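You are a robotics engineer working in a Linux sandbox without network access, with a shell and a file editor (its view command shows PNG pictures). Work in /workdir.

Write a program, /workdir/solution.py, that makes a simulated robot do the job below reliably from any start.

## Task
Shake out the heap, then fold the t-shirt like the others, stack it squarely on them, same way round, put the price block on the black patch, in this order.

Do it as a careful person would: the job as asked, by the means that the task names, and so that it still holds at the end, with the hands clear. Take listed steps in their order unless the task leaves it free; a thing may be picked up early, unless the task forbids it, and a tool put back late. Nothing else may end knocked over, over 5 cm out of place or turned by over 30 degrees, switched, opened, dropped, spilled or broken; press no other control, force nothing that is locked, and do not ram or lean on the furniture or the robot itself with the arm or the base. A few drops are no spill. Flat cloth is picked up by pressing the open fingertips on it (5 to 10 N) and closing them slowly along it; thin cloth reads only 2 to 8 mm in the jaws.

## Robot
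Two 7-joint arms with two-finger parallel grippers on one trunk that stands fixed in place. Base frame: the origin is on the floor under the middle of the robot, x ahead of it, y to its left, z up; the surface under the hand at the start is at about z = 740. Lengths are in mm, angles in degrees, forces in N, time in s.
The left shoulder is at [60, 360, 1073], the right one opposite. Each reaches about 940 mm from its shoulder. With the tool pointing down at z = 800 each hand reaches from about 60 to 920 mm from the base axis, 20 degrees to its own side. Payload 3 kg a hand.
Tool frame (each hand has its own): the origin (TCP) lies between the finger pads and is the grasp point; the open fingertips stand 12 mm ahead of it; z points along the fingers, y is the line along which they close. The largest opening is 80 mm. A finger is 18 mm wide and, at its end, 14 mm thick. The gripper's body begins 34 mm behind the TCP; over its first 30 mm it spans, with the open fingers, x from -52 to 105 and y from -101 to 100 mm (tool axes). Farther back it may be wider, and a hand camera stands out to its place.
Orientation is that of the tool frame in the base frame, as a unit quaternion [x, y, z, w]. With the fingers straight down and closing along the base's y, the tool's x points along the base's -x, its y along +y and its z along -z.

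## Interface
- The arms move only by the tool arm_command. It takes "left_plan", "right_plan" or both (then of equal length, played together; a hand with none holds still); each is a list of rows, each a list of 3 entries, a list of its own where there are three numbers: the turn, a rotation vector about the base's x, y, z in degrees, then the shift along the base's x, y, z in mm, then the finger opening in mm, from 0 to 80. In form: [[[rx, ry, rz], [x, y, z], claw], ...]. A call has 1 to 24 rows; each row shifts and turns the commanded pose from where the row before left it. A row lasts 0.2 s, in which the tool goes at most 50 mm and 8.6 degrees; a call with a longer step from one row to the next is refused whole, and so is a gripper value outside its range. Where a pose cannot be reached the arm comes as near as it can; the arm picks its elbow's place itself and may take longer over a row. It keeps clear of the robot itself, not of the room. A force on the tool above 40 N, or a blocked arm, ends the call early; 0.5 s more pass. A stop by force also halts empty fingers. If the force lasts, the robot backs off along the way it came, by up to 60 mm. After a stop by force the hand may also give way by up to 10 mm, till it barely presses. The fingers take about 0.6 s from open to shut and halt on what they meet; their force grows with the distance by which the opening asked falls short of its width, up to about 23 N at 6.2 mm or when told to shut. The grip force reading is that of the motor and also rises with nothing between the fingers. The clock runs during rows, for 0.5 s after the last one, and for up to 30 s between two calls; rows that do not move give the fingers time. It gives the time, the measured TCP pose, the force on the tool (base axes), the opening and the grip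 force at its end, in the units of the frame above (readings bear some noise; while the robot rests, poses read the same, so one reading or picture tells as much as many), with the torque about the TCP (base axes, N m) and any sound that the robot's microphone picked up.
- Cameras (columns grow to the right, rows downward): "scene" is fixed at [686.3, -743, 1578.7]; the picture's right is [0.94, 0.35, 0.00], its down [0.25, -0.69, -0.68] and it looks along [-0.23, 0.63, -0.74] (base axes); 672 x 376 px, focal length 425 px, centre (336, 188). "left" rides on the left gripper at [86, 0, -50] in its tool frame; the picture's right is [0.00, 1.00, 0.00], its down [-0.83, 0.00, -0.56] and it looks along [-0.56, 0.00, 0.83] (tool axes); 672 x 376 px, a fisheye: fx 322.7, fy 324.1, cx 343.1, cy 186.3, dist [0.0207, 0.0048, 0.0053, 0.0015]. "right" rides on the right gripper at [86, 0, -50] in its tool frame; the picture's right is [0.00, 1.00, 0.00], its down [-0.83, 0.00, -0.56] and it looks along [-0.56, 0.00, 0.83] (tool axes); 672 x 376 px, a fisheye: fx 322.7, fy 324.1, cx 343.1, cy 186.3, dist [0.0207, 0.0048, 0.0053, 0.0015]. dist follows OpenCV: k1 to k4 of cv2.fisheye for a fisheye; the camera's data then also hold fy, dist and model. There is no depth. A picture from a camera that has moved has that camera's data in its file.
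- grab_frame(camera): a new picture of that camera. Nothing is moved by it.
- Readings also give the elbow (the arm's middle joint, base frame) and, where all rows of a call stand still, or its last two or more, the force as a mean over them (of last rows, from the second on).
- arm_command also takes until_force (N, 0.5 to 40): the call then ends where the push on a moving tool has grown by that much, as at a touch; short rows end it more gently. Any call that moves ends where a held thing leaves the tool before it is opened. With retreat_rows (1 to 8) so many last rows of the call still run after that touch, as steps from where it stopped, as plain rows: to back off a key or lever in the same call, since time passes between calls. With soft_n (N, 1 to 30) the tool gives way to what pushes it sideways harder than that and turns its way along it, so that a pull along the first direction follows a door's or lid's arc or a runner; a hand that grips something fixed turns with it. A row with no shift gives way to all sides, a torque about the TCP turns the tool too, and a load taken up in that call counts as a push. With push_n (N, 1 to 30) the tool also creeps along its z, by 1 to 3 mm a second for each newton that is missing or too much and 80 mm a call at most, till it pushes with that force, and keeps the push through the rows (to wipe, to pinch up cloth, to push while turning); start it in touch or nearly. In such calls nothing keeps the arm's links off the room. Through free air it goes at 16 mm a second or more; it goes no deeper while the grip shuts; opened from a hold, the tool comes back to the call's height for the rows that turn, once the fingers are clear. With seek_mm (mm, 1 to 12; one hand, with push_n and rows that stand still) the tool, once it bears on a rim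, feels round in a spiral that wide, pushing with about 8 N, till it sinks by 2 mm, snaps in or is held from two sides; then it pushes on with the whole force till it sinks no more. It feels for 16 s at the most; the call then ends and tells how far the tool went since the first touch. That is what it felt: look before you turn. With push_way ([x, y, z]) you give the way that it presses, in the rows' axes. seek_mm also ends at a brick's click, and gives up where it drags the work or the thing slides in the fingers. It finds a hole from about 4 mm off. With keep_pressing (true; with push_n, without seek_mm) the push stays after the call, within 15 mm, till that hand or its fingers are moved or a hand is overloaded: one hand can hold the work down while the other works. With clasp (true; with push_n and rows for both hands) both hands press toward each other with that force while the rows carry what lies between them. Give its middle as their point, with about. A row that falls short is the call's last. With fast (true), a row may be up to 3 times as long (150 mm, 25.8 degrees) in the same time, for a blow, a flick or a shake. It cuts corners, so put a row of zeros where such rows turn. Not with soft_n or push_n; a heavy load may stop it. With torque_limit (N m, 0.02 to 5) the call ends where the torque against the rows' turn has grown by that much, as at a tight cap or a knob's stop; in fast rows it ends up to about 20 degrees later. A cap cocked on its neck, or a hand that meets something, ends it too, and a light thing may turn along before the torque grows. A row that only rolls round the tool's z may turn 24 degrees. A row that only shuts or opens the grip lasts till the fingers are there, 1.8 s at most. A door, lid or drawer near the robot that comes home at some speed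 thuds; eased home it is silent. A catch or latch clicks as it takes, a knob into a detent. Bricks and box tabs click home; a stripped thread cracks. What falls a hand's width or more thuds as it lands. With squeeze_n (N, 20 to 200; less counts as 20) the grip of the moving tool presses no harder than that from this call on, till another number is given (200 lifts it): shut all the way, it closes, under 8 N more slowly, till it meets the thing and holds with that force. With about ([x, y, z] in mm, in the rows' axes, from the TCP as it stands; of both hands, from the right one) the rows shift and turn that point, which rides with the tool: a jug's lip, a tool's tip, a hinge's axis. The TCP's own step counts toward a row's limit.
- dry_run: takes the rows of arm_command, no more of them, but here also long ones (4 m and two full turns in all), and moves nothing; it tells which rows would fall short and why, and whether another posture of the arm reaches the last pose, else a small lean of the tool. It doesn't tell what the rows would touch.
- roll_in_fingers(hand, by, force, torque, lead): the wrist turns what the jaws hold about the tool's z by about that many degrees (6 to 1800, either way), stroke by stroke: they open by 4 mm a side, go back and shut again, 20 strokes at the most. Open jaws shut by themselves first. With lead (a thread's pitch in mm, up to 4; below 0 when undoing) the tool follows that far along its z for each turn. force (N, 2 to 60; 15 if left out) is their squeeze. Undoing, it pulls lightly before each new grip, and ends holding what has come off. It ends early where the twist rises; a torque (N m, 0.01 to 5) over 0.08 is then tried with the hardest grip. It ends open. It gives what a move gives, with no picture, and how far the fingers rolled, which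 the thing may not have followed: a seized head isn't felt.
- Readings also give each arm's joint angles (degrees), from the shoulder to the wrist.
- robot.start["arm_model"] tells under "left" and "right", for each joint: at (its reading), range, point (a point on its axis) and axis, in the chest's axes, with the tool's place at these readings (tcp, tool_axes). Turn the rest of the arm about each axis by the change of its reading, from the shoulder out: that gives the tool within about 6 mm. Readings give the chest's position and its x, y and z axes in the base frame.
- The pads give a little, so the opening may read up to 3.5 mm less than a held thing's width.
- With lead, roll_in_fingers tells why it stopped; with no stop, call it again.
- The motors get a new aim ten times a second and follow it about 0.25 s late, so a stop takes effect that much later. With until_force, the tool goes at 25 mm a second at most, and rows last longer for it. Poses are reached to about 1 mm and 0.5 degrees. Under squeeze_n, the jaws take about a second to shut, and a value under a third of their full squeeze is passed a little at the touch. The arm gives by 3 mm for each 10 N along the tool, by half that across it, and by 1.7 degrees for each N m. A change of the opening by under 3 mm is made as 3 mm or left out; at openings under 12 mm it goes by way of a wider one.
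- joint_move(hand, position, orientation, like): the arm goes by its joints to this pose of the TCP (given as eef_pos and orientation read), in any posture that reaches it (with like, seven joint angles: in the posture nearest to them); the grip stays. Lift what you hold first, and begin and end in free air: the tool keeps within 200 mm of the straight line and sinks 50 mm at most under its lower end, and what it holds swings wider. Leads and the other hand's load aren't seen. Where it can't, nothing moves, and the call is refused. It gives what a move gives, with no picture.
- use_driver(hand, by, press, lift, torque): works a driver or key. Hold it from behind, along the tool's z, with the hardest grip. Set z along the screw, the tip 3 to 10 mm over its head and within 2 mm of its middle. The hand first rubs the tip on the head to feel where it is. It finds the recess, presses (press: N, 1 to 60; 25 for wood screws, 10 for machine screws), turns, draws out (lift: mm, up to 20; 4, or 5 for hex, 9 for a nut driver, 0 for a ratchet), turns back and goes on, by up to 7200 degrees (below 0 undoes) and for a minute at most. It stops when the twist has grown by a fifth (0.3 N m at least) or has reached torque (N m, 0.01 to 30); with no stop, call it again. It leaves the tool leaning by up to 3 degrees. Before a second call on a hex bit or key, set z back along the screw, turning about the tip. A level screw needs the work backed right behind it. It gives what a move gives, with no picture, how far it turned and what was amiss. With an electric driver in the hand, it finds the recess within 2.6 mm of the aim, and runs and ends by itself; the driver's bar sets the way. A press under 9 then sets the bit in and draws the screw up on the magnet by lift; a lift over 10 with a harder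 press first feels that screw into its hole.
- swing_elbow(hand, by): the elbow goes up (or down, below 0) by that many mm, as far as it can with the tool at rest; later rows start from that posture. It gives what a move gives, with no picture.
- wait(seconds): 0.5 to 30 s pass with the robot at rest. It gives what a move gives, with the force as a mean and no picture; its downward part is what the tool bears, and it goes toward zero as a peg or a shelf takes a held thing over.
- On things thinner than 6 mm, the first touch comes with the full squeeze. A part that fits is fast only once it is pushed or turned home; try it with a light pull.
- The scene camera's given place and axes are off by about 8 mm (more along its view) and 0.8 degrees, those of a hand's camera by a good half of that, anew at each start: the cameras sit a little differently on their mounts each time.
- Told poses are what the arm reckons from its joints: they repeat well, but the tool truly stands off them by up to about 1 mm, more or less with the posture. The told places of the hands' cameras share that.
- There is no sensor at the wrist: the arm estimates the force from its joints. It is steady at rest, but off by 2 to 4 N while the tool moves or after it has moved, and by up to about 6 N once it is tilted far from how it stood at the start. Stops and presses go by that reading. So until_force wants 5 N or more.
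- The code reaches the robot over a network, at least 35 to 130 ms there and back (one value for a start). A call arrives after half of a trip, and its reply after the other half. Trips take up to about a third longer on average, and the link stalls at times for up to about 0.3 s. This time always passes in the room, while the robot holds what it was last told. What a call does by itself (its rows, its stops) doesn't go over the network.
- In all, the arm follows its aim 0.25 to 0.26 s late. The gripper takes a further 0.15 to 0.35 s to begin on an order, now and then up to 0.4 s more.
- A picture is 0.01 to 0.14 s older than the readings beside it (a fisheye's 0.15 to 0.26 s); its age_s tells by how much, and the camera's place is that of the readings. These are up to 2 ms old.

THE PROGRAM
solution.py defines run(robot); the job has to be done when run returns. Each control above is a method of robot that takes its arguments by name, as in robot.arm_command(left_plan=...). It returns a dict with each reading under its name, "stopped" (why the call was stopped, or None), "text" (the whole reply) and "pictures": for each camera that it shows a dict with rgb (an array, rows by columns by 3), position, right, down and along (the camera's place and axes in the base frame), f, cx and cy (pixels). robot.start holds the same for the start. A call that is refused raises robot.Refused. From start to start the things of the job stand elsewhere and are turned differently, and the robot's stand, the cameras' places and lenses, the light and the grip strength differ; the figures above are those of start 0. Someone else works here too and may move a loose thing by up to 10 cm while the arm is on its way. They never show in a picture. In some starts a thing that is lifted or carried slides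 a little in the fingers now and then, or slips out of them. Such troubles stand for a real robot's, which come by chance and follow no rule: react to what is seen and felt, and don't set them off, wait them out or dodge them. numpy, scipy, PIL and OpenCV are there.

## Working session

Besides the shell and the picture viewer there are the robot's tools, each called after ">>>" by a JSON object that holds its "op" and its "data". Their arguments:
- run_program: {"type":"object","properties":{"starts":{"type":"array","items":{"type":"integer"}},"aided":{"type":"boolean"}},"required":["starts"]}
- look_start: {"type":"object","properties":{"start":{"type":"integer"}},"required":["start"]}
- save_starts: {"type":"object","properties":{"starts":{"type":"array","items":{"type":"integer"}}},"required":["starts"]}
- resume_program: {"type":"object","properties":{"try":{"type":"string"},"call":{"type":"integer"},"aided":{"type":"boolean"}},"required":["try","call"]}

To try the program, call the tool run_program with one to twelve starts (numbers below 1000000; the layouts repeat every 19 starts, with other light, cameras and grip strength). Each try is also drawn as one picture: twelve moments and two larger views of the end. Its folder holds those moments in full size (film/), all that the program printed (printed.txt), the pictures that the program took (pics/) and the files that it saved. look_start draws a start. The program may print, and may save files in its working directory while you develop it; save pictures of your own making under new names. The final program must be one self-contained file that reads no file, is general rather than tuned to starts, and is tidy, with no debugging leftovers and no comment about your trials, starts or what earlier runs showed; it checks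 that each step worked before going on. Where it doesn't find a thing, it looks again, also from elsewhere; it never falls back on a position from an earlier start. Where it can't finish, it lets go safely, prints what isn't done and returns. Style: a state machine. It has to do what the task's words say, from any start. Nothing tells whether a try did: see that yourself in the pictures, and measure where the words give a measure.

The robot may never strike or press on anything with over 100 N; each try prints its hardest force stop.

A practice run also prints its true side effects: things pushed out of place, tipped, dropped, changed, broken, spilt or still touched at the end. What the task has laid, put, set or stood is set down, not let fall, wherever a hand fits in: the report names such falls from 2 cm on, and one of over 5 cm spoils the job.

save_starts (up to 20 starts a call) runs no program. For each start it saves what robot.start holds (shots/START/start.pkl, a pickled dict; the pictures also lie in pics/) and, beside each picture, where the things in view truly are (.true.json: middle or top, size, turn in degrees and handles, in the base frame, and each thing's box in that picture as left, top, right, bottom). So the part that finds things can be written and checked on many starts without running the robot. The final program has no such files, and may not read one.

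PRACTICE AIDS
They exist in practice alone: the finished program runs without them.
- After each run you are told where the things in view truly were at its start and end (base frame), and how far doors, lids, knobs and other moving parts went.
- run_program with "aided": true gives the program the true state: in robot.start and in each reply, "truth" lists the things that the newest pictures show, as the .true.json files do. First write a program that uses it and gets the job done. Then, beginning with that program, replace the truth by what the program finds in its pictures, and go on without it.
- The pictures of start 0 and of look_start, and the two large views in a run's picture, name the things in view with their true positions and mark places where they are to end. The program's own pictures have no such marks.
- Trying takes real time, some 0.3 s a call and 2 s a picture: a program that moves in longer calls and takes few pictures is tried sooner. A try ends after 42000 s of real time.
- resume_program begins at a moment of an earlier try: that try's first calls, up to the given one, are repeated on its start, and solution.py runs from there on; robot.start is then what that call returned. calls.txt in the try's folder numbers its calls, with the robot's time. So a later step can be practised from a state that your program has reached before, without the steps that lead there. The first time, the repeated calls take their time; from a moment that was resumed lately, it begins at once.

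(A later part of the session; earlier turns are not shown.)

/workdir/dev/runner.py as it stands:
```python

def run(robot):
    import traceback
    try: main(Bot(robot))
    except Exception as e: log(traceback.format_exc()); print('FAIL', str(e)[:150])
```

View /tmp/m.png

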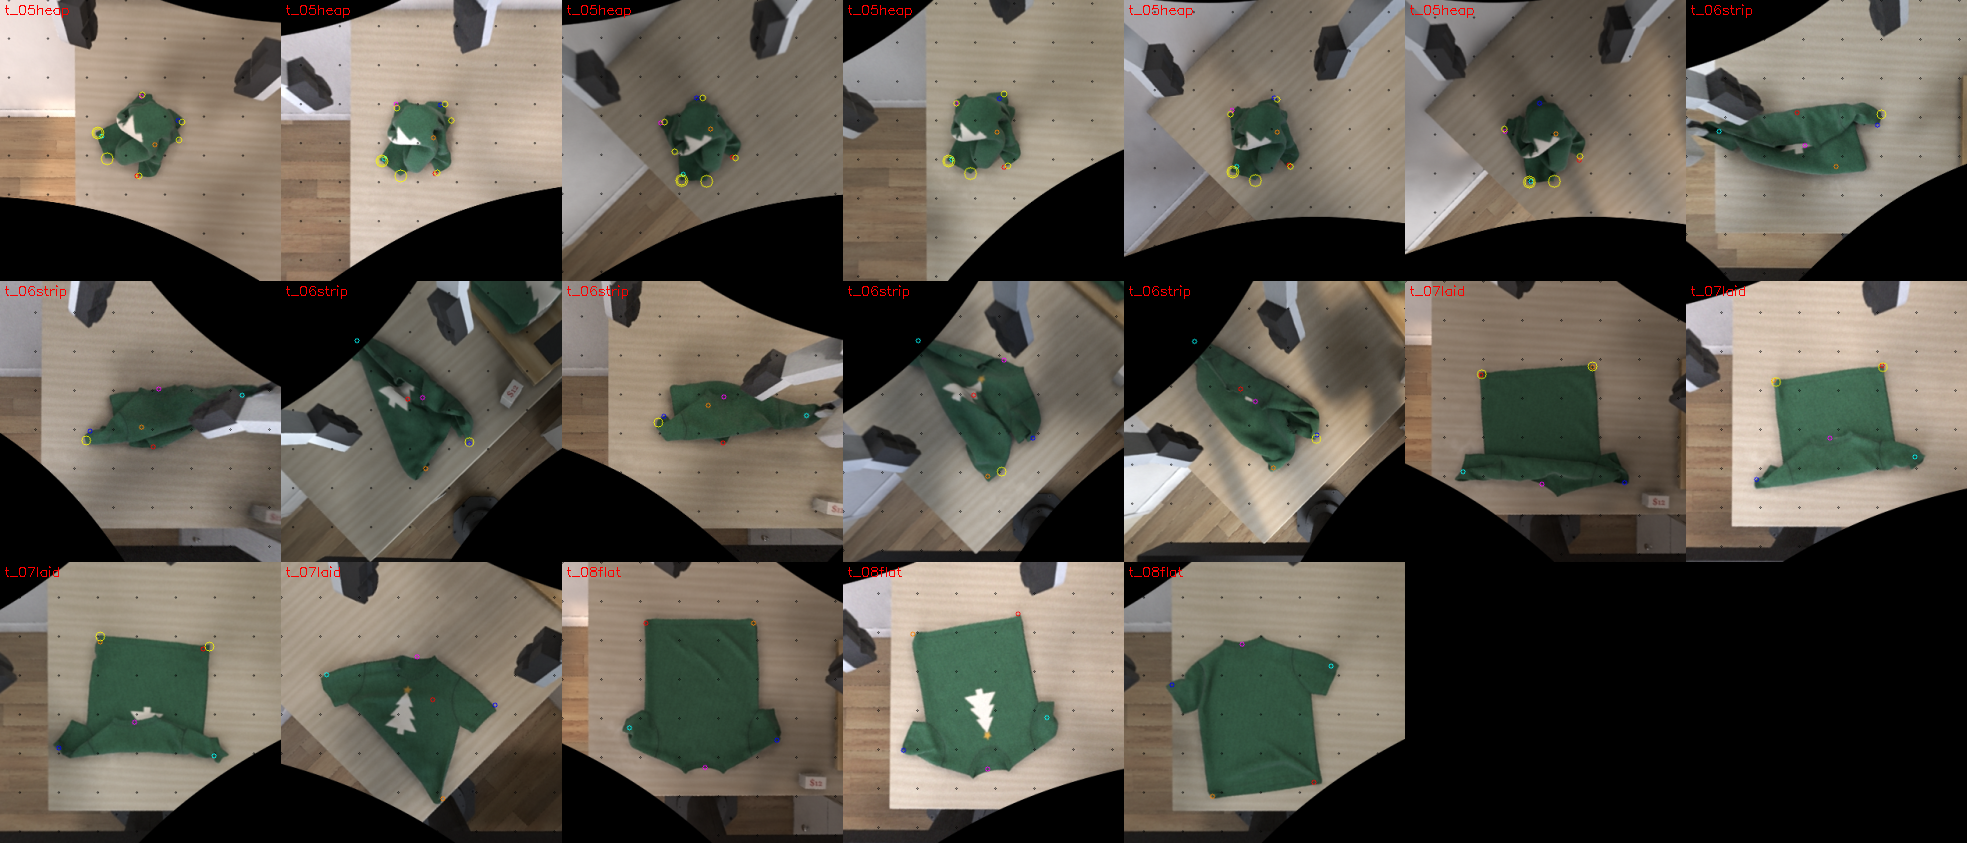

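```bash
cd /workdir; ls; ls dev runs; cat dev/mk.sh; cat dev/base.py
```

```text
__pycache__
dev
pics
runs
shots
solution.py
start0
dev:
base.py
e1.py
e2.py
e3.py
e4.py
e5.py
e6.py
e7.py
geo.py
kin.py
mk.sh
mont.py
runner.py
survey.py
unfold.py

runs:
002_start0
003_start0
003_start2
003_start7
004_start0
004_start11
004_start12
004_start13
004_start2
004_start7
005_start3
005_start7
006_start1
006_start10
006_start11
006_start15
006_start16
006_start17
006_start18
006_start2
006_start4
006_start5
006_start6
006_start8
007_start0
007_start11
007_start16
007_start18
007_start2
007_start8
008_start0
008_start16
008_start18
008_start2
008_start5
008_start6
008_start8
#!/bin/bash
# usage: mk.sh exp.py  -> solution.py = base + exp
cd /workdir; cat dev/base.py dev/kin.py dev/survey.py dev/unfold.py dev/runner.py "$@" > solution.py; python3 -m py_compile solution.py
import time, json, pickle, math
import numpy as np, cv2
from scipy.spatial.transform import Rotation as Rot
from scipy import ndimage as ndi

TABLE = 740.0
DOWN = Rot.from_quat([0, 1, 0, 0])
SH = {'left': np.array([60., 360., 1073.]), 'right': np.array([60., -360., 1073.])}
OTHER = {'left': 'right', 'right': 'left'}
SIDE = {'left': 1, 'right': -1}
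LOG = None
MODEL = '800495ad060000000000007d94288c046c656674947d94288c026174945d942847403451eb851eb85247c00c3d70a3d70a3d4740140a3d70a3d70a47405d933333333333473fd70a3d70a3d70a4740504e147ae147ae47403930a3d70a3d71658c0572616e6765945d94285d942847c064800000000000474064800000000000655d942847c058c00000000000474058c00000000000655d942847c064800000000000474064800000000000655d9428474018000000000000474065c00000000000655d942847c064800000000000474064800000000000655d942847c040800000000000474066600000000000655d942847c06a20000000000047405dc0000000000065658c05706f696e74945d94285d942847404e000000000000474076800000000000470000000000000000655d942847404e000000000000474076800000000000470000000000000000655d9428474044e66666666666474076eccccccccccd474073b66666666666655d942847405d0ccccccccccd474074b80000000000474074080000000000655d942847407ceccccccccccd47406503333333333347406d4ccccccccccd655d942847407ceccccccccccd47406503333333333347406d4ccccccccccd655d9428474080f3333333333347406053333333333347405fd9999999999a65658c0461786973945d94285d942847000000000000000047000000000000000047bff0000000000000655d9428473fd63886594af4f1473fee027525460aa6470000000000000000655d9428473fad8adab9f559b447bf95e9e1b089a02747bfeff06f69446738655d9428473fdb5dcc63f14120473feced916872b021473f761e4f765fd8ae655d942847bfea4b5dcc63f141473fd8b780346dc5d6473fdad42c3c9eecc0655d9428473fdb367a0f9096bc473fecf694467381d847bf33a92a30553261655d9428473f2a36e2eb1c432d473f33a92a30553261473ff000000000000065658c06736c69646573945d942889898989898989658c03746370945d9428474080f3333333333347406053333333333347403b666666666666658c09746f6f6c5f61786573945d94285d942847bff000000000000047bf3a36e2eb1c432d473f2a36e2eb1c432d655d942847bf3a36e2eb1c432d473ff000000000000047bf33a92a30553261655d942847bf2a36e2eb1c432d47bf33a92a3055326147bff00000000000006565758c057269676874947d942868035d942847401270a3d70a3d7147c0380a3d70a3d70a474012d70a3d70a3d74740629ccccccccccd4740028f5c28f5c28f47404b8f5c28f5c28f47401e5c28f5c28f5c6568055d94285d942847c064800000000000474064800000000000655d942847c058c00000000000474058c00000000000655d942847c064800000000000474064800000000000655d9428474018000000000000474065c00000000000655d942847c064800000000000474064800000000000655d942847c040800000000000474066600000000000655d942847c06a20000000000047405dc000000000006565680e5d94285d942847404e00000000000047c076800000000000470000000000000000655d942847404e00000000000047c07680000000000047000000000000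0000655d942847c05113333333333347c07724cccccccccd47407209999999999a655d942847401800000000000047c07659999999999a47407421999999999a655d9428474076c8000000000047c073280000000000474065400000000000655d9428474076c8000000000047c073280000000000474065400000000000655d942847407c3b333333333347c0726e666666666647404f733333333333656568175d94285d9428470000000000000000470000000000000000473ff0000000000000655d942847bfb495182a9930be473fefe5c91d14e3bd470000000000000000655d942847bfd9fbe76c8b439647bfa0be0ded288ce7473fed39c0ebedfa44655d942847bfc3d07c84b5dcc6473fef98c7e28240b847bfa119ce075f6fd2655d9428473fea0346dc5d6388473fbbac710cb295ea47bfe24f765fd8adac655d942847bfc0e219652bd3c3473fefb8bac710cb2947bf2a36e2eb1c432d655d942847bf33a92a3055326147bf2a36e2eb1c432d47bff0000000000000656568205d9428898989898989896568225d942847407c39999999999a47c0726e666666666647c0428ccccccccccd6568245d94285d942847bff0000000000000473f2a36e2eb1c432d473f33a92a30553261655d9428473f2a36e2eb1c432d473ff000000000000047bf2a36e2eb1c432d655d942847bf33a92a3055326147bf2a36e2eb1c432d47bff0000000000000656575752e'
def log(*a):
    global LOG
    if LOG is None: LOG = open('log.txt', 'w')
    print(*a, file=LOG, flush=True)
def V(*a): return np.array(a, float)
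def at(p, z): return np.array([p[0], p[1], z], float)
def unit(v):
    v = np.asarray(v, float); return v / (np.linalg.norm(v) + 1e-12)
def dirv(a): return V(math.cos(math.radians(a)), math.sin(math.radians(a)))
def ang(v): return math.degrees(math.atan2(v[1], v[0]))
def perp(v): return V(-v[1], v[0])
def wrap(a, period=360): return (a + period / 2) % period - period / 2
def down(yaw=0.0, tilt=0.0, toward=None):
    """fingers lean by tilt toward the direction (default: yaw)"""
    d = dirv(yaw) if toward is None else unit(toward[:2])
    return Rot.from_rotvec(V(d[1], -d[0], 0) * tilt, degrees=True) * Rot.from_euler('z', yaw, degrees=True) * DOWN
def azim(h, p): return ang(np.asarray(p[:2]) - SH[h][:2])
def jaw_yaw(h, p, d, near=None):
    """yaw that closes along d"""
    ref = azim(h, p) if near is None else near
    return ref + wrap(ang(d) - 90 - ref, 180)

def project(pic, P):
    d = np.asarray(P, float) - pic['position']
    x, y, z = d @ pic['right'], d @ pic['down'], d @ pic['along']
    if pic.get('model') == 'fisheye':
        r = np.hypot(x, y) + 1e-9; th = np.arctan2(r, z); k = pic['dist']; t2 = th * th
        td = th * (1 + t2 * (k[0] + t2 * (k[1] + t2 * (k[2] + t2 * k[3]))))
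        u, v = pic['cx'] + pic['f'] * td * x / r, pic['cy'] + pic['fy'] * td * y / r
        bad = th > 1.1
    else:
        u, v = pic['cx'] + pic['f'] * x / z, pic['cy'] + pic['f'] * y / z; bad = z < 1
    return np.where(bad, -99, u), np.where(bad, -99, v)
class Map:
    def __init__(s, c, half=360, res=2.0):
        s.c = np.array(c[:2], float); s.res = res; s.n = int(2 * half / res)
        i = np.arange(s.n); s.XY = s.xy(np.dstack(np.meshgrid(i, i)))
    def xy(s, cr): return s.c + (s.n / 2 - np.asarray(cr, float)[..., ::-1]) * s.res
    def px(s, p): return (s.n / 2 - (np.asarray(p, float)[..., :2] - s.c) / s.res)[..., ::-1]
    def warp(s, pic, z, img=None):
        u, v = project(pic, np.dstack([s.XY, np.full(s.XY.shape[:2], z)]))
        return cv2.remap(np.ascontiguousarray(pic['rgb'] if img is None else img), u.astype('f4'), v.astype('f4'), cv2.INTER_LINEAR)
def green(rgb):
    f = cv2.GaussianBlur(rgb.astype('f4'), (0, 0), 0.8) + 4
    return (np.log(f[..., 1] / f[..., 0]) > 0.13) & (np.log(f[..., 1] / f[..., 2]) > 0.03)
def blob(m, mp, avoid=None):
    if avoid is not None: m = m & (np.linalg.norm(mp.XY - avoid[:2], axis=2) > 150)
    m = cv2.morphologyEx(m.astype('u1'), cv2.MORPH_OPEN, np.ones((2, 2), 'u1'))
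    m = cv2.morphologyEx(m, cv2.MORPH_CLOSE, np.ones((3, 3), 'u1'))
    lab, n = ndi.label(m)
    return ndi.binary_fill_holes(lab == 1 + np.argmax(np.bincount(lab.ravel())[1:]))

class Bot:
    def __init__(s, robot):
        s.r = robot; robot.start.setdefault('arm_model', pickle.loads(bytes.fromhex(MODEL))); s.last = robot.start; s.t0 = time.time(); s.n = 0; s.k = 0
        s.grip = {h: (s.last[h + '_width'] if s.last[h + '_width'] > 20 else 0.0) for h in ('left', 'right')}
        s.grip = {h: min(80., g) for h, g in s.grip.items()}
        s.aim = {}; s.arm = {h: Arm(robot.start['arm_model'][h], V(0, 0, 1073)) for h in SH}
    def pos(s, h): return np.array(s.last[h + '_eef_pos'], float)
    def rot(s, h): return Rot.from_quat(s.last[h + '_orientation'])
    def yaw(s, h):
        y = s.rot(h).apply([0, 1, 0]); a = azim(h, s.pos(h)) - 45 * SIDE[h]
        return a + wrap(ang(y) - 90 - a)
    def log(s, tag=''):
        l = s.last
        log(f"#{s.k} [{time.time()-s.t0:.0f}s sim {l['time_s']:.1f}] {tag}", *[f"| {h[0]} {np.round(l[h+'_eef_pos'],1).tolist()} F{l[h+'_contact_force']} w{l[h+'_width']} g{l[h+'_gripper_force']} E{np.round(l[h+'_elbow']).astype(int).tolist()}" for h in ('left', 'right')])
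        for line in l['text'].split('\n'):
            if not line.startswith(('left_', 'right_', 'chest', 'time_s', 'left joints', 'right joints', 'truth', 'stops so far')): log('      >>', line[:400])
    def cmd(s, tag='', **kw):
        s.k += 1; s.last = s.r.arm_command(**kw); s.log(tag)
        if s.last['stopped']: s.aim = {}
        return s.last
    def path(s, paths, tag='', step=45., turn=8., **kw):
        """paths: hand -> list of (pos, rot, grip, step); None keeps."""
        cur = {h: s.aim.get(h, (s.pos(h), s.rot(h))) for h in paths}
        rows = {h: [] for h in paths}
        for i in range(len(next(iter(paths.values())))):
            seg = {}; n = 1
            for h in paths:
                p, r, g, st = (list(paths[h][i]) + [None, None, None])[:4]
                p = cur[h][0] if p is None else np.array(p, float); r = cur[h][1] if r is None else r
                if g is not None: s.grip[h] = float(g)
                d = p - cur[h][0]; w = (r * cur[h][1].inv()).as_rotvec(degrees=True)
                n = max(n, math.ceil(np.linalg.norm(d) / (st or step)), math.ceil(np.linalg.norm(w) / turn))
                seg[h] = (d, w); cur[h] = (p, r)
            for h in paths:
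                rows[h] += [[(seg[h][1] / n).tolist(), (seg[h][0] / n).tolist(), s.grip[h]]] * n
        N = len(next(iter(rows.values())))
        s.vet(rows, tag)
        s.aim.update(cur)
        for a in range(0, N, 24):
            s.cmd(tag, **{h + '_plan': rows[h][a:a + 24] for h in rows}, **kw)
            if s.last['stopped']:
                if 'until_force' in kw: return s.last
                raise RuntimeError(tag + s.last['stopped'])
        for h in paths:
            e = np.linalg.norm(s.pos(h) - cur[h][0])
            if e > 15: raise RuntimeError(f'{tag} {h} off by {e:.0f}')
        return s.last
    def vet(s, rows, tag):
        q = {h: np.radians(s.last[h + '_joint angles']) for h in SH}; cur = {h: s.aim.get(h, (s.pos(h), s.rot(h))) for h in SH}
        balls = {h: s.arm[h].follow(q[h], *cur[h])[2] for h in SH}; least = 999
        for i in range(len(next(iter(rows.values())))):
            for h in rows:
                cur[h] = (cur[h][0] + rows[h][i][1], Rot.from_rotvec(rows[h][i][0], degrees=True) * cur[h][1])
                q[h], e, balls[h] = s.arm[h].follow(q[h], *cur[h], n=8)
                if e > 6: raise RuntimeError(f'{tag}: {h} cannot reach row {i} {cur[h][0].round()} e={e:.0f} q={np.degrees(q[h]).round()}')
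            least = min(least, gap(balls['left'], balls['right']))
            if least < 5: raise RuntimeError(f'{tag}: arms meet in row {i}')
        if least < 60: log(f'      gap {least:.0f}')
    def go(s, h, p=None, r=None, g=None, **kw): return s.path({h: [(p, r, g)]}, **kw)
    def hold(s, grips, tag='grip', **kw):
        for h in grips: s.grip[h] = float(grips[h][-1])
        return s.cmd(tag, **{h + '_plan': [[[0, 0, 0], [0, 0, 0], float(g)] for g in grips[h]] for h in grips}, **kw)
    def snap(s, cam, name=''):
        s.k += 1; r = s.r.grab_frame(camera=cam); p = r['pictures'][cam]
        s.n += 1; s.seen = r
        s.name = name = f'{s.n:02d}{name}'
        pickle.dump({'pic': p, 'truth': r.get('truth'), 'read': {k: v for k, v in r.items() if k not in ('pictures', 'truth', 'arm_model')}}, open(f'v_{name}_{cam}.pkl', 'wb'))
        t = shirt(r)
        log(f'#{s.k} snap', name, {k: np.round(t[k], 2).tolist() for k in t if k in ('own_corners', 'neck', 'lies_open', 'top_z')} if t else '')
        return p
    def look_pose(s, h, c, height=430, yaw=None, lean=8):
        yaw = azim(h, c) if yaw is None else yaw
        r = down(yaw, lean + 3 - 34)
        cam = at(c[:2] - dirv(yaw) * height * math.tan(math.radians(lean)), TABLE + height)
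        return cam - r.apply([86, 0, -50]), r
    def top(s, h, c, name='', z=744, avoid=None):
        pic = s.snap(h, name); mp = Map(c)
        m, w = cloth(pic, mp, z, None if avoid is None else np.linalg.norm(mp.XY - avoid[:2], axis=2) > 150)
        s.vis = mp.warp(pic, z)[..., ::-1].copy(); t = shirt(s.seen); s.mp = mp
        for x in range(-1000, 1500, 100):
            for y in range(-1000, 1000, 100): s.mark(V(x, y), (0, 0, 0), 1)
        if t:
            for i, q in enumerate(t['own_corners'] + [t['neck']]): s.mark(q, [(0, 0, 255), (0, 128, 255), (255, 0, 0), (255, 255, 0), (255, 0, 255)][i], 3)
        s.mark()
        return mp, m, w
    def mark(s, q=None, col=(0, 255, 255), r=6):
        if q is not None: cv2.circle(s.vis, tuple(int(a) for a in s.mp.px(q)), r, col, 1)
        if r == 6: cv2.imwrite(f't_{s.name}.png', s.vis)
    def pinch(s, grips, w=36, z=752., tag='pinch'):
        """grips: hand -> (point, rot)"""
        s.path({h: [(at(p, 830), r, w), (at(p, 770),), (at(p, z), None, None, 5)] for h, (p, r) in grips.items()}, tag + ' down')
        s.hold({h: [0] for h in grips}, tag=tag + ' shut')
def things(r):
    t = r.get('truth') or []
    return t['things'] if isinstance(t, dict) else t
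def thing(r, name):
    for t in things(r):
        if t['name'] == name: return t
def shirt(r): return thing(r, 'green t-shirt')
def tip(mp, m, d):
    """farthest point along d and the inward direction there"""
    P = mp.XY[m]; q = P[np.argmax(P @ d)]
    return q, unit(P[np.linalg.norm(P - q, axis=1) < 40].mean(0) - q)
```

```bash
cd /workdir; cat dev/kin.py dev/survey.py
```

```text
def rodrigues(a, t):
    K = np.array([[0, -a[2], a[1]], [a[2], 0, -a[0]], [-a[1], a[0], 0]])
    return np.eye(3) + math.sin(t) * K + (1 - math.cos(t)) * K @ K
class Arm:
    TOOL = np.array([[0, 0, -207, 55], [0, 0, -130, 50], [0, 70, -65, 40], [0, -70, -65, 40], [0, 0, -65, 50], [86, 0, -50, 28], [0, 0, -10, 25]], float)
    def __init__(s, m, chest):
        s.q0 = np.radians(m['at']); s.lo, s.hi = np.radians(m['range']).T
        s.p = np.array(m['point']) + chest; s.a = np.array([unit(a) for a in m['axis']])
        s.tcp = np.array(m['tcp']) + chest; s.R = Rot.from_matrix(np.array(m['tool_axes']).T).as_matrix()
    def fk(s, q):
        R, t = np.eye(3), np.zeros(3); P, A = [], []
        for p, a, d in zip(s.p, s.a, q - s.q0):
            P.append(R @ p + t); A.append(R @ a)
            R = R @ rodrigues(a, d); t = P[-1] - R @ p
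        return R @ s.tcp + t, R @ s.R, np.array(P), np.array(A)
    def follow(s, q, pos, rot, n=4):
        Rg = rot.as_matrix()
        for i in range(n + 1):
            t, R, P, A = s.fk(q)
            D = Rg @ R.T
            e = np.r_[pos - t, 150 * V(D[2, 1] - D[1, 2], D[0, 2] - D[2, 0], D[1, 0] - D[0, 1])]
            if i == n or np.linalg.norm(e) < .5: break
            J = np.vstack([np.cross(A, t - P).T, 300 * A.T])
            q = np.clip(q + J.T @ np.linalg.solve(J @ J.T + 100 * np.eye(6), e), s.lo + .03, s.hi - .03)
        w = np.linspace(0, 1, 5)[:, None]
        balls = np.vstack([np.c_[P[1] + w * (P[3] - P[1]), [65] * 5], np.c_[P[3] + w * (P[5] - P[3]), [60] * 5], np.c_[t + s.TOOL[:, :3] @ R.T, s.TOOL[:, 3]]])
        return q, np.linalg.norm(e), balls
def gap(a, b): return (np.linalg.norm(a[:, None, :3] - b[None, :, :3], axis=2) - a[:, None, 3] - b[None, :, 3]).min()
def reach(h, p, r):
    """distance shoulder-wrist (max 719)"""
    z = r.apply([0, 0, 1]); d = p - 207 * z - SH[h]; al = d @ z
    return math.hypot(al, np.linalg.norm(d - al * z) - 88)
def pose(h, p, yaw, tilt=0, toward=None, lim=700, most=60):
    """lean outward as far as reach needs"""
    for t in range(0, most + 1, 2):
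        r = down(0, t, p[:2] - SH[h][:2]) * DOWN.inv() * down(yaw, tilt, toward)
        if reach(h, p, r) < lim: break
    return p, r

def logim(rgb, s=0.8): return np.log(cv2.GaussianBlur(rgb.astype('f4'), (0, 0), s) + 4)
def clear_view(pic):
    m = np.ones(pic['rgb'].shape[:2], 'f4'); m[270:, :250] = 0; m[270:, 440:] = 0; m[:3] = m[-3:] = 0; m[:, :25] = m[:, -25:] = 0
    return m
def find_shirts(pics):
    mp = Map(V(600, 0), 800, 4)
    ok = np.array([mp.warp(p, 770, clear_view(p)) > .99 for p in pics])
    near = np.argmax([o / np.linalg.norm(mp.XY - p['position'][:2] + 1e-3, axis=2) for o, p in zip(ok, pics)], 0)
    pick = lambda L: np.choose(near, L)
    g = pick([mp.warp(p, 770, green(p['rgb']).astype('f4')) for p in pics]) > .5
    warm = []
    for p, o in zip(pics, ok):
        f = mp.warp(p, 754, logim(p['rgb'])); warm.append(f[..., 0] - f[..., 2])
    warm = pick(warm)
    lab, n = ndi.label(ndi.binary_closing(g, iterations=2)); found = []
    for i in range(1, n + 1):
        m = lab == i
        if m.sum() * 16 < 8000: continue
        ring = ndi.binary_dilation(m, iterations=10) & ~ndi.binary_dilation(m, iterations=2)
        found.append((np.percentile(warm[ring], 85) - np.percentile(warm[ring], 25), mp.XY[m]))
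    found.sort(key=lambda f: f[0])
    return found[0][1], found[-1][1], [round(float(f[0]), 2) for f in found]
def find_table(pics, inside):
    """rectangle (normals, offsets) of the strongest straight edges in the table's plane round the given points"""
    c = inside.mean(0); mp = Map(c, 800, 4); n = mp.n
    grads = []; seen = []
    for p in pics:
        ok = ndi.binary_erosion(mp.warp(p, TABLE, clear_view(p)) > .99, iterations=3) & (mp.XY[..., 0] > 195); seen.append(ok.astype('f4'))
        f = mp.warp(p, TABLE, logim(p['rgb'])); f = np.dstack([f[..., 1], 2 * (f[..., 0] - f[..., 2])])
        f = cv2.GaussianBlur(f, (0, 0), 1.0)
        grads.append(np.concatenate([-np.gradient(f, axis=0), -np.gradient(f, axis=1)], 2) * ok[..., None])
    best = None
    def sides(a):
        out = []
        for d in (dirv(a), dirv(a + 90)):
            s = np.arange(-760, 760, 4.); t = np.arange(-420, 420, 12.)
            q = mp.px(c + s[:, None, None] * d + t[None, :, None] * perp(d)).astype('f4')
            e = []
            for g, ok in zip(grads, seen):
                r = cv2.remap(g, q[..., 0], q[..., 1], cv2.INTER_LINEAR)
                r = cv2.blur(r[..., :2] * d[0] + r[..., 2:] * d[1], (5, 1))
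                e.append(np.where(cv2.remap(ok, q[..., 0], q[..., 1], 0) > 0, ndi.maximum_filter1d(np.linalg.norm(r, axis=2), 3, axis=0), np.inf))
            e = np.min(e, 0); e = np.clip(np.where(np.isinf(e), 0, e) - .015, 0, .05).mean(1)
            span = (inside - c) @ d
            for sg, lim in ((1, span.max()), (-1, -span.min())):
                w = np.where(sg * s > lim, e, 0); i = np.argmax(w)
                out.append((w[i], sg * d, sg * (s[i] + c @ d)))
        return out
    score = lambda o: sum(sorted(x[0] for x in o)[-2:])
    a = max(np.arange(0, 90, 3.), key=lambda a: score(sides(a)))
    a = max(a + np.arange(-2, 2.1, 1), key=lambda a: score(sides(a)))
    return [e for e in sides(a) if e[0] > .024]
def room(P, edges, spots):
    """distance of points to the table's edge and to things"""
    d = np.min([off - P @ n for _, n, off in edges], 0)
    for c, r in spots: d = np.minimum(d, np.linalg.norm(P - c, axis=-1) - r)
    return d
def work_frame(edges, spots):
    best = []
    g = np.dstack(np.meshgrid(np.arange(350, 800, 10.), np.arange(-500, 500, 10.))).reshape(-1, 2)
    for a in range(-45, 46, 5):
        u, v = dirv(a), dirv(a + 90)
        P = g[:, None] + np.array([s * u + t * v for s in (-190, 0, 190) for t in (-190, 0, 190)])
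        m = np.minimum(room(P, edges, spots).min(1), 40)
        for h in SH:
            for s, t, lim in ((190, 100, 790), (150, 210, 790), (0, -60, 780)):
                m = np.minimum(m, lim - np.linalg.norm(g + s * u + SIDE[h] * t * v - SH[h][:2], axis=1))
            m = np.minimum(m, np.linalg.norm(g - 170 * u + SIDE[h] * 180 * v - SH[h][:2], axis=1) - 300)
        m = m - .15 * abs(a) - .02 * np.linalg.norm(g, axis=1)
        best.append((m.max(), g[np.argmax(m)], a))
    return max(best, key=lambda b: b[0])

def cloth(pic, mp, z=744, near=None):
    """the shirt's outline in a map, and its print"""
    g = mp.warp(pic, z, green(pic['rgb']).astype('f4')) > .5
    g = cv2.morphologyEx(g.astype('u1'), cv2.MORPH_OPEN, np.ones((2, 2), 'u1')) > 0
    if near is not None: g &= near
    lab, n = ndi.label(ndi.binary_dilation(g, iterations=4))
    g &= lab == 1 + np.argmax(np.bincount(lab[g])[1:])
    dist = ndi.distance_transform_edt(~g) * mp.res
    hull = ndi.binary_fill_holes(ndi.distance_transform_edt(dist < 50) * mp.res > 50)
    f = mp.warp(pic, z, logim(pic['rgb'])); warm = f[..., 0] - f[..., 2]
    ring = (dist > 20) & (dist < 50) & (f[..., 1] > 2)
    white = hull & ~g & (warm < np.median(warm[ring]) - .08) & (f[..., 1] > np.median(f[..., 1][g]) + .55)
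    white = ndi.binary_opening(white, iterations=2)
    m = ndi.binary_fill_holes(ndi.binary_closing(g | white, iterations=2))
    return m, white
def corners(mp, m, radius=30, most=.36):
    k = int(radius / mp.res); disk = (np.hypot(*np.mgrid[-k:k + 1, -k:k + 1]) <= k).astype('f4')
    frac = np.where(m & ~ndi.binary_erosion(m), cv2.filter2D(m.astype('f4'), -1, disk / disk.sum()), 1)
    P = mp.XY[m]; out = []
    while frac.min() < most:
        i = np.unravel_index(np.argmin(frac), frac.shape); q = mp.XY[i]
        out.append((q, unit(P[np.linalg.norm(P - q, axis=1) < 40].mean(0) - q), float(frac[i])))
        frac[np.linalg.norm(mp.XY - q, axis=2) < 35] = 1
    return out
```

```bash
cd /workdir; cat dev/unfold.py dev/runner.py; ls dev/e*.py; cat dev/mont.py dev/geo.py
```

```text
def survey(b):
    b.path({h: [(V(440, 250 * SIDE[h], 1200), down(0))] for h in SH}); pics = [b.snap(h, 'far') for h in SH]; blk = thing(b.seen, 'price block')
    b.path({h: [(V(400, 250 * SIDE[h], 1200), down(0, -25))] for h in SH}); pics += [b.snap(h, 'near') for h in SH]
    blk = blk or thing(b.seen, 'price block')
    heap, pile, _ = find_shirts(pics); edges = find_table(pics, np.vstack([heap, pile]))
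    _, C, a = work_frame(edges, [(pile.mean(0), 150), (V(*blk['centre'][:2]), 45)])
    log('frame', C, a, heap.mean(0), pile.mean(0))
    b.C, b.a, b.pile, b.pics = C, a, pile.mean(0), pics
    return heap.mean(0)
def park(b, h):
    a = min(0, azim('right', b.pile)) if h == 'right' else 10
    return at(SH[h][:2] + dirv(a) * 390, 1020), down(a)
def nearer(p): return min(SH, key=lambda h: np.linalg.norm(p[:2] - SH[h][:2]))
def seq(*w): return {h: [x[h] for x in w] for h in w[0]}
def view(b, c, name, height=500, z=744, h=None):
    h = h or nearer(c); o = OTHER[h]
    up = {k: (at(b.pos(k), max(b.pos(k)[2], 870)),) for k in SH}
    lp, lr = b.look_pose(h, c, height, lean=6)
    b.path(seq(up, {h: (at(lp * .5 + b.pos(h) * .5, max(b.pos(h)[2], lp[2] - 120)), down(azim(h, c)), 80), o: park(b, o)}, {h: (lp, lr), o: park(b, o)}), 'view')
    return b.top(h, c, name, z=z, avoid=b.pile)
def cover(mp, m, P):
    q = np.round(mp.px(P)).astype(int).clip(0, mp.n - 1); return m[q[..., 1], q[..., 0]]
def patch(o, e1, e2, r1, r2):
    return (o + np.arange(*r1, 4.)[:, None, None] * e1 + np.arange(*r2, 4.)[None, :, None] * e2).reshape(-1, 2)
def find_hem(mp, m):
    cs = corners(mp, m, most=.4); best = (0, None)
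    for p, _, _ in cs:
        for q, _, _ in cs:
            w = np.linalg.norm(q - p)
            if not 255 < w < 315: continue
            e = (q - p) / w; n = perp(e)
            s = cover(mp, m, patch(p, e, n, (10, w - 10), (10, 150))).mean()
            for r1, r2 in (((0, w), (-40, -12)), ((-40, -14), (0, 120)), ((w + 14, w + 40), (0, 120))): s *= 1 - cover(mp, m, patch(p, e, n, r1, r2)).mean()
            if s > best[0]: best = (s, (p, q, n))
    return best
def cuff_score(mp, m, k, cs):
    for j in cs:
        w = np.linalg.norm(j[0] - k[0])
        if 58 < w < 95:
            e = (j[0] - k[0]) / w; n = perp(e) * np.sign(perp(e) @ k[1])
            if cover(mp, m, patch(k[0], e, n, (8, w - 8), (8, 30))).mean() > .95 and cover(mp, m, patch(k[0], e, n, (0, w), (-25, -10))).mean() < .05: return 1
    return 0
def two_hand_lay(b, length, way=-1, end=None, shake=True):
    C, a = b.C, b.a; u, v = dirv(a), dirv(a + 90)
    L = np.linalg.norm((b.pos('left') - b.pos('right'))) / 2; log('half span', L)
    turn = wrap(a + 90 - ang(b.pos('left') - b.pos('right')))
    yaw = {h: float(np.clip(b.yaw(h) + turn, *sorted((a + 45 * SIDE[h], a - 90 * SIDE[h])))) for h in SH}
    def both(x, z, st=None): return {h: (*pose(h, at(C + u * x + v * SIDE[h] * L, z), yaw[h]), None, st) for h in SH}
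    top = TABLE + length + 12; s0 = -way * (length / 2 + 25); s1 = way * length / 2 if end is None else end
    b.path(seq({h: (at(b.pos(h), 900),) for h in SH}, both(0, top + 50)), 'up')
    hi, lo = both(0, top + 120), both(0, top + 40)
    if shake: b.path(seq(hi, hi, lo, lo, hi, hi, lo), 'shake', step=140, fast=True)
    b.path(seq(both(s0 - way * 10, top + 10), both(s0 + way * 40, top - 80), both(s1 - way * 70, 800), both(s1, 768)), 'lay')
    b.path(seq({h: (both(s1 + way * 10, 775)[h][0], None, 40) for h in SH}, {h: (None,) for h in SH}, {h: (both(s1 + way * 15, 800)[h][0],) for h in SH}), 'release')
def spread(b, q, d):
    C, a = b.C, b.a; u, v = dirv(a), dirv(a + 90)
    h = nearer(C); o = OTHER[h]; sd = SIDE[h]; p = q + d * 8
    b.pinch({h: pose(h, at(p, 752), jaw_yaw(h, p, d))})
    T = C - v * sd * 130 + u * 20; yaw = a - 50 * sd
    b.path({h: [(at(p * .8 + T * .2, 980),), pose(h, at(T + v * sd * 30, 1230), yaw), pose(h, at(T - v * sd * 20, 1190), yaw), pose(h, at(T + v * sd * 60, 1080), yaw), pose(h, at(T + v * sd * 340, 830), yaw), pose(h, at(T + v * sd * 400, 790), yaw)]}, 'strip')
    b.go(o, *b.look_pose(o, T + v * sd * 30, 350, lean=15), 80)
    mp, m, _ = b.top(o, C, 'strip', avoid=b.pile)
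    q, d = tip(mp, m, -v * sd); b.mark(q); p = q + d * 8
    b.pinch({o: pose(o, at(p, 752), jaw_yaw(o, p, d, a + 45 * sd))})
    two_hand_lay(b, 300, end=-130)
def unfold(b):
    heap = survey(b); C, a = b.C, b.a; u, v = dirv(a), dirv(a + 90)
    h = nearer(C)
    b.path({h: [b.look_pose(h, heap, 380, lean=14)], OTHER[h]: [park(b, OTHER[h])]})
    mp, m, _ = b.top(h, heap, 'heap', avoid=b.pile)
    for p in b.pics:
        seen = mp.warp(p, 744, clear_view(p)) > .99
        if seen[m].mean() > .9: m &= ndi.binary_dilation(cloth(p, mp, near=np.linalg.norm(mp.XY - heap, axis=2) < 220)[0], iterations=4) | ~seen
    c = mp.XY[m].mean(0); cs = corners(mp, m)
    for k in cs: b.mark(k[0], r=4 + 4 * cuff_score(mp, m, k, cs))
    q, d, _ = max([k for k in cs if np.linalg.norm(k[0] - SH[h][:2]) < 790], key=lambda k: np.linalg.norm(k[0] - c) - 200 * k[2] + 50 * cuff_score(mp, m, k, cs)); b.mark(q)
    for _ in range(3):
        spread(b, q, d)
        mp, m, w = view(b, C, 'laid')
        s, hem = find_hem(mp, m); log('hem', s, hem)
        if s > .8: break
        q, d = tip(mp, m, u)
    p, q, n = hem; e = unit(q - p); b.mark(p); b.mark(q)
    up = cover(mp, w, patch((p + q) / 2, e, n, (-70, 70), (80, 230))).mean(); log('print', up)
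    g = {p @ v > q @ v and 'left' or 'right': (p, unit(n + e)), p @ v > q @ v and 'right' or 'left': (q, unit(n - e))}
    b.pinch({h: pose(h, at(k + d * 10, 752), jaw_yaw(h, k, d, a - 30 * SIDE[h])) for h, (k, d) in g.items()})
    way = np.sign(-n @ u) * (-1 if up > .04 else 1)
    two_hand_lay(b, 370, way)
    return view(b, C, 'flat')

def run(robot):
    import traceback
    try: main(Bot(robot))
    except Exception as e: log(traceback.format_exc()); print('FAIL', str(e)[:150])
dev/e1.py
dev/e2.py
dev/e3.py
dev/e4.py
dev/e5.py
dev/e6.py
dev/e7.py
#!/usr/bin/env python3
"""mont.py out cols scale files..."""
import sys, cv2, numpy as np, os, pickle
out, cols, sc = sys.argv[1], int(sys.argv[2]), float(sys.argv[3])
ims = []
for f in sys.argv[4:]:
    im = pickle.load(open(f,'rb'))['pic']['rgb'][..., ::-1].copy() if f.endswith('.pkl') else cv2.imread(f)
    im = cv2.resize(im, None, fx=sc, fy=sc, interpolation=cv2.INTER_CUBIC if sc > 1 else cv2.INTER_AREA)
    cv2.putText(im, os.path.basename(f)[:-4], (4, 14), 0, 0.45, (0, 0, 255), 1); ims.append(im)
H = max(i.shape[0] for i in ims); W = max(i.shape[1] for i in ims)
ims = [cv2.copyMakeBorder(i, 0, H - i.shape[0], 0, W - i.shape[1], 0) for i in ims]
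while len(ims) % cols: ims.append(np.zeros_like(ims[0]))
cv2.imwrite(out, np.vstack([np.hstack(ims[i:i + cols]) for i in range(0, len(ims), cols)]))
import numpy as np, cv2, pickle
def project(pic, P):
    d = np.asarray(P, float) - pic['position']
    x, y, z = d @ pic['right'], d @ pic['down'], d @ pic['along']
    if pic.get('model') == 'fisheye':
        r = np.hypot(x, y) + 1e-9; th = np.arctan2(r, z); k = pic['dist']; t2 = th * th
        td = th * (1 + t2 * (k[0] + t2 * (k[1] + t2 * (k[2] + t2 * k[3]))))
        u, v = pic['cx'] + pic['f'] * td * x / r, pic['cy'] + pic['fy'] * td * y / r
        bad = th > 1.15
    else:
        u, v = pic['cx'] + pic['f'] * x / z, pic['cy'] + pic['f'] * y / z; bad = z < 1
    return np.where(bad, -99, u), np.where(bad, -99, v)
def topdown(pic, z=740, x0=150, x1=1350, y0=-900, y1=900, res=3):
    X, Y = np.meshgrid(np.arange(x1, x0, -res), np.arange(y1, y0, -res), indexing='ij')
    u, v = project(pic, np.dstack([X, Y, np.full(X.shape, z)]))
    return cv2.remap(np.ascontiguousarray(pic['rgb'][..., ::-1]), u.astype('f4'), v.astype('f4'), cv2.INTER_LINEAR)
def grid(im, x0=150, x1=1350, y0=-900, y1=900, res=3, step=200):
    for x in range(-2000, 2000, step):
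        r = int((x1 - x) / res); cv2.line(im, (0, r), (8, r), (0, 0, 255)); cv2.putText(im, str(x), (8, r + 4), 0, .35, (0, 0, 255))
        c = int((y1 - x) / res); cv2.line(im, (c, 0), (c, 8), (0, 0, 255)); cv2.putText(im, str(x), (c - 12, 18), 0, .35, (0, 0, 255))
        for y in range(-2000, 2000, step): cv2.circle(im, (int((y1 - y) / res), r), 1, (0, 0, 255), -1)
    return im
```

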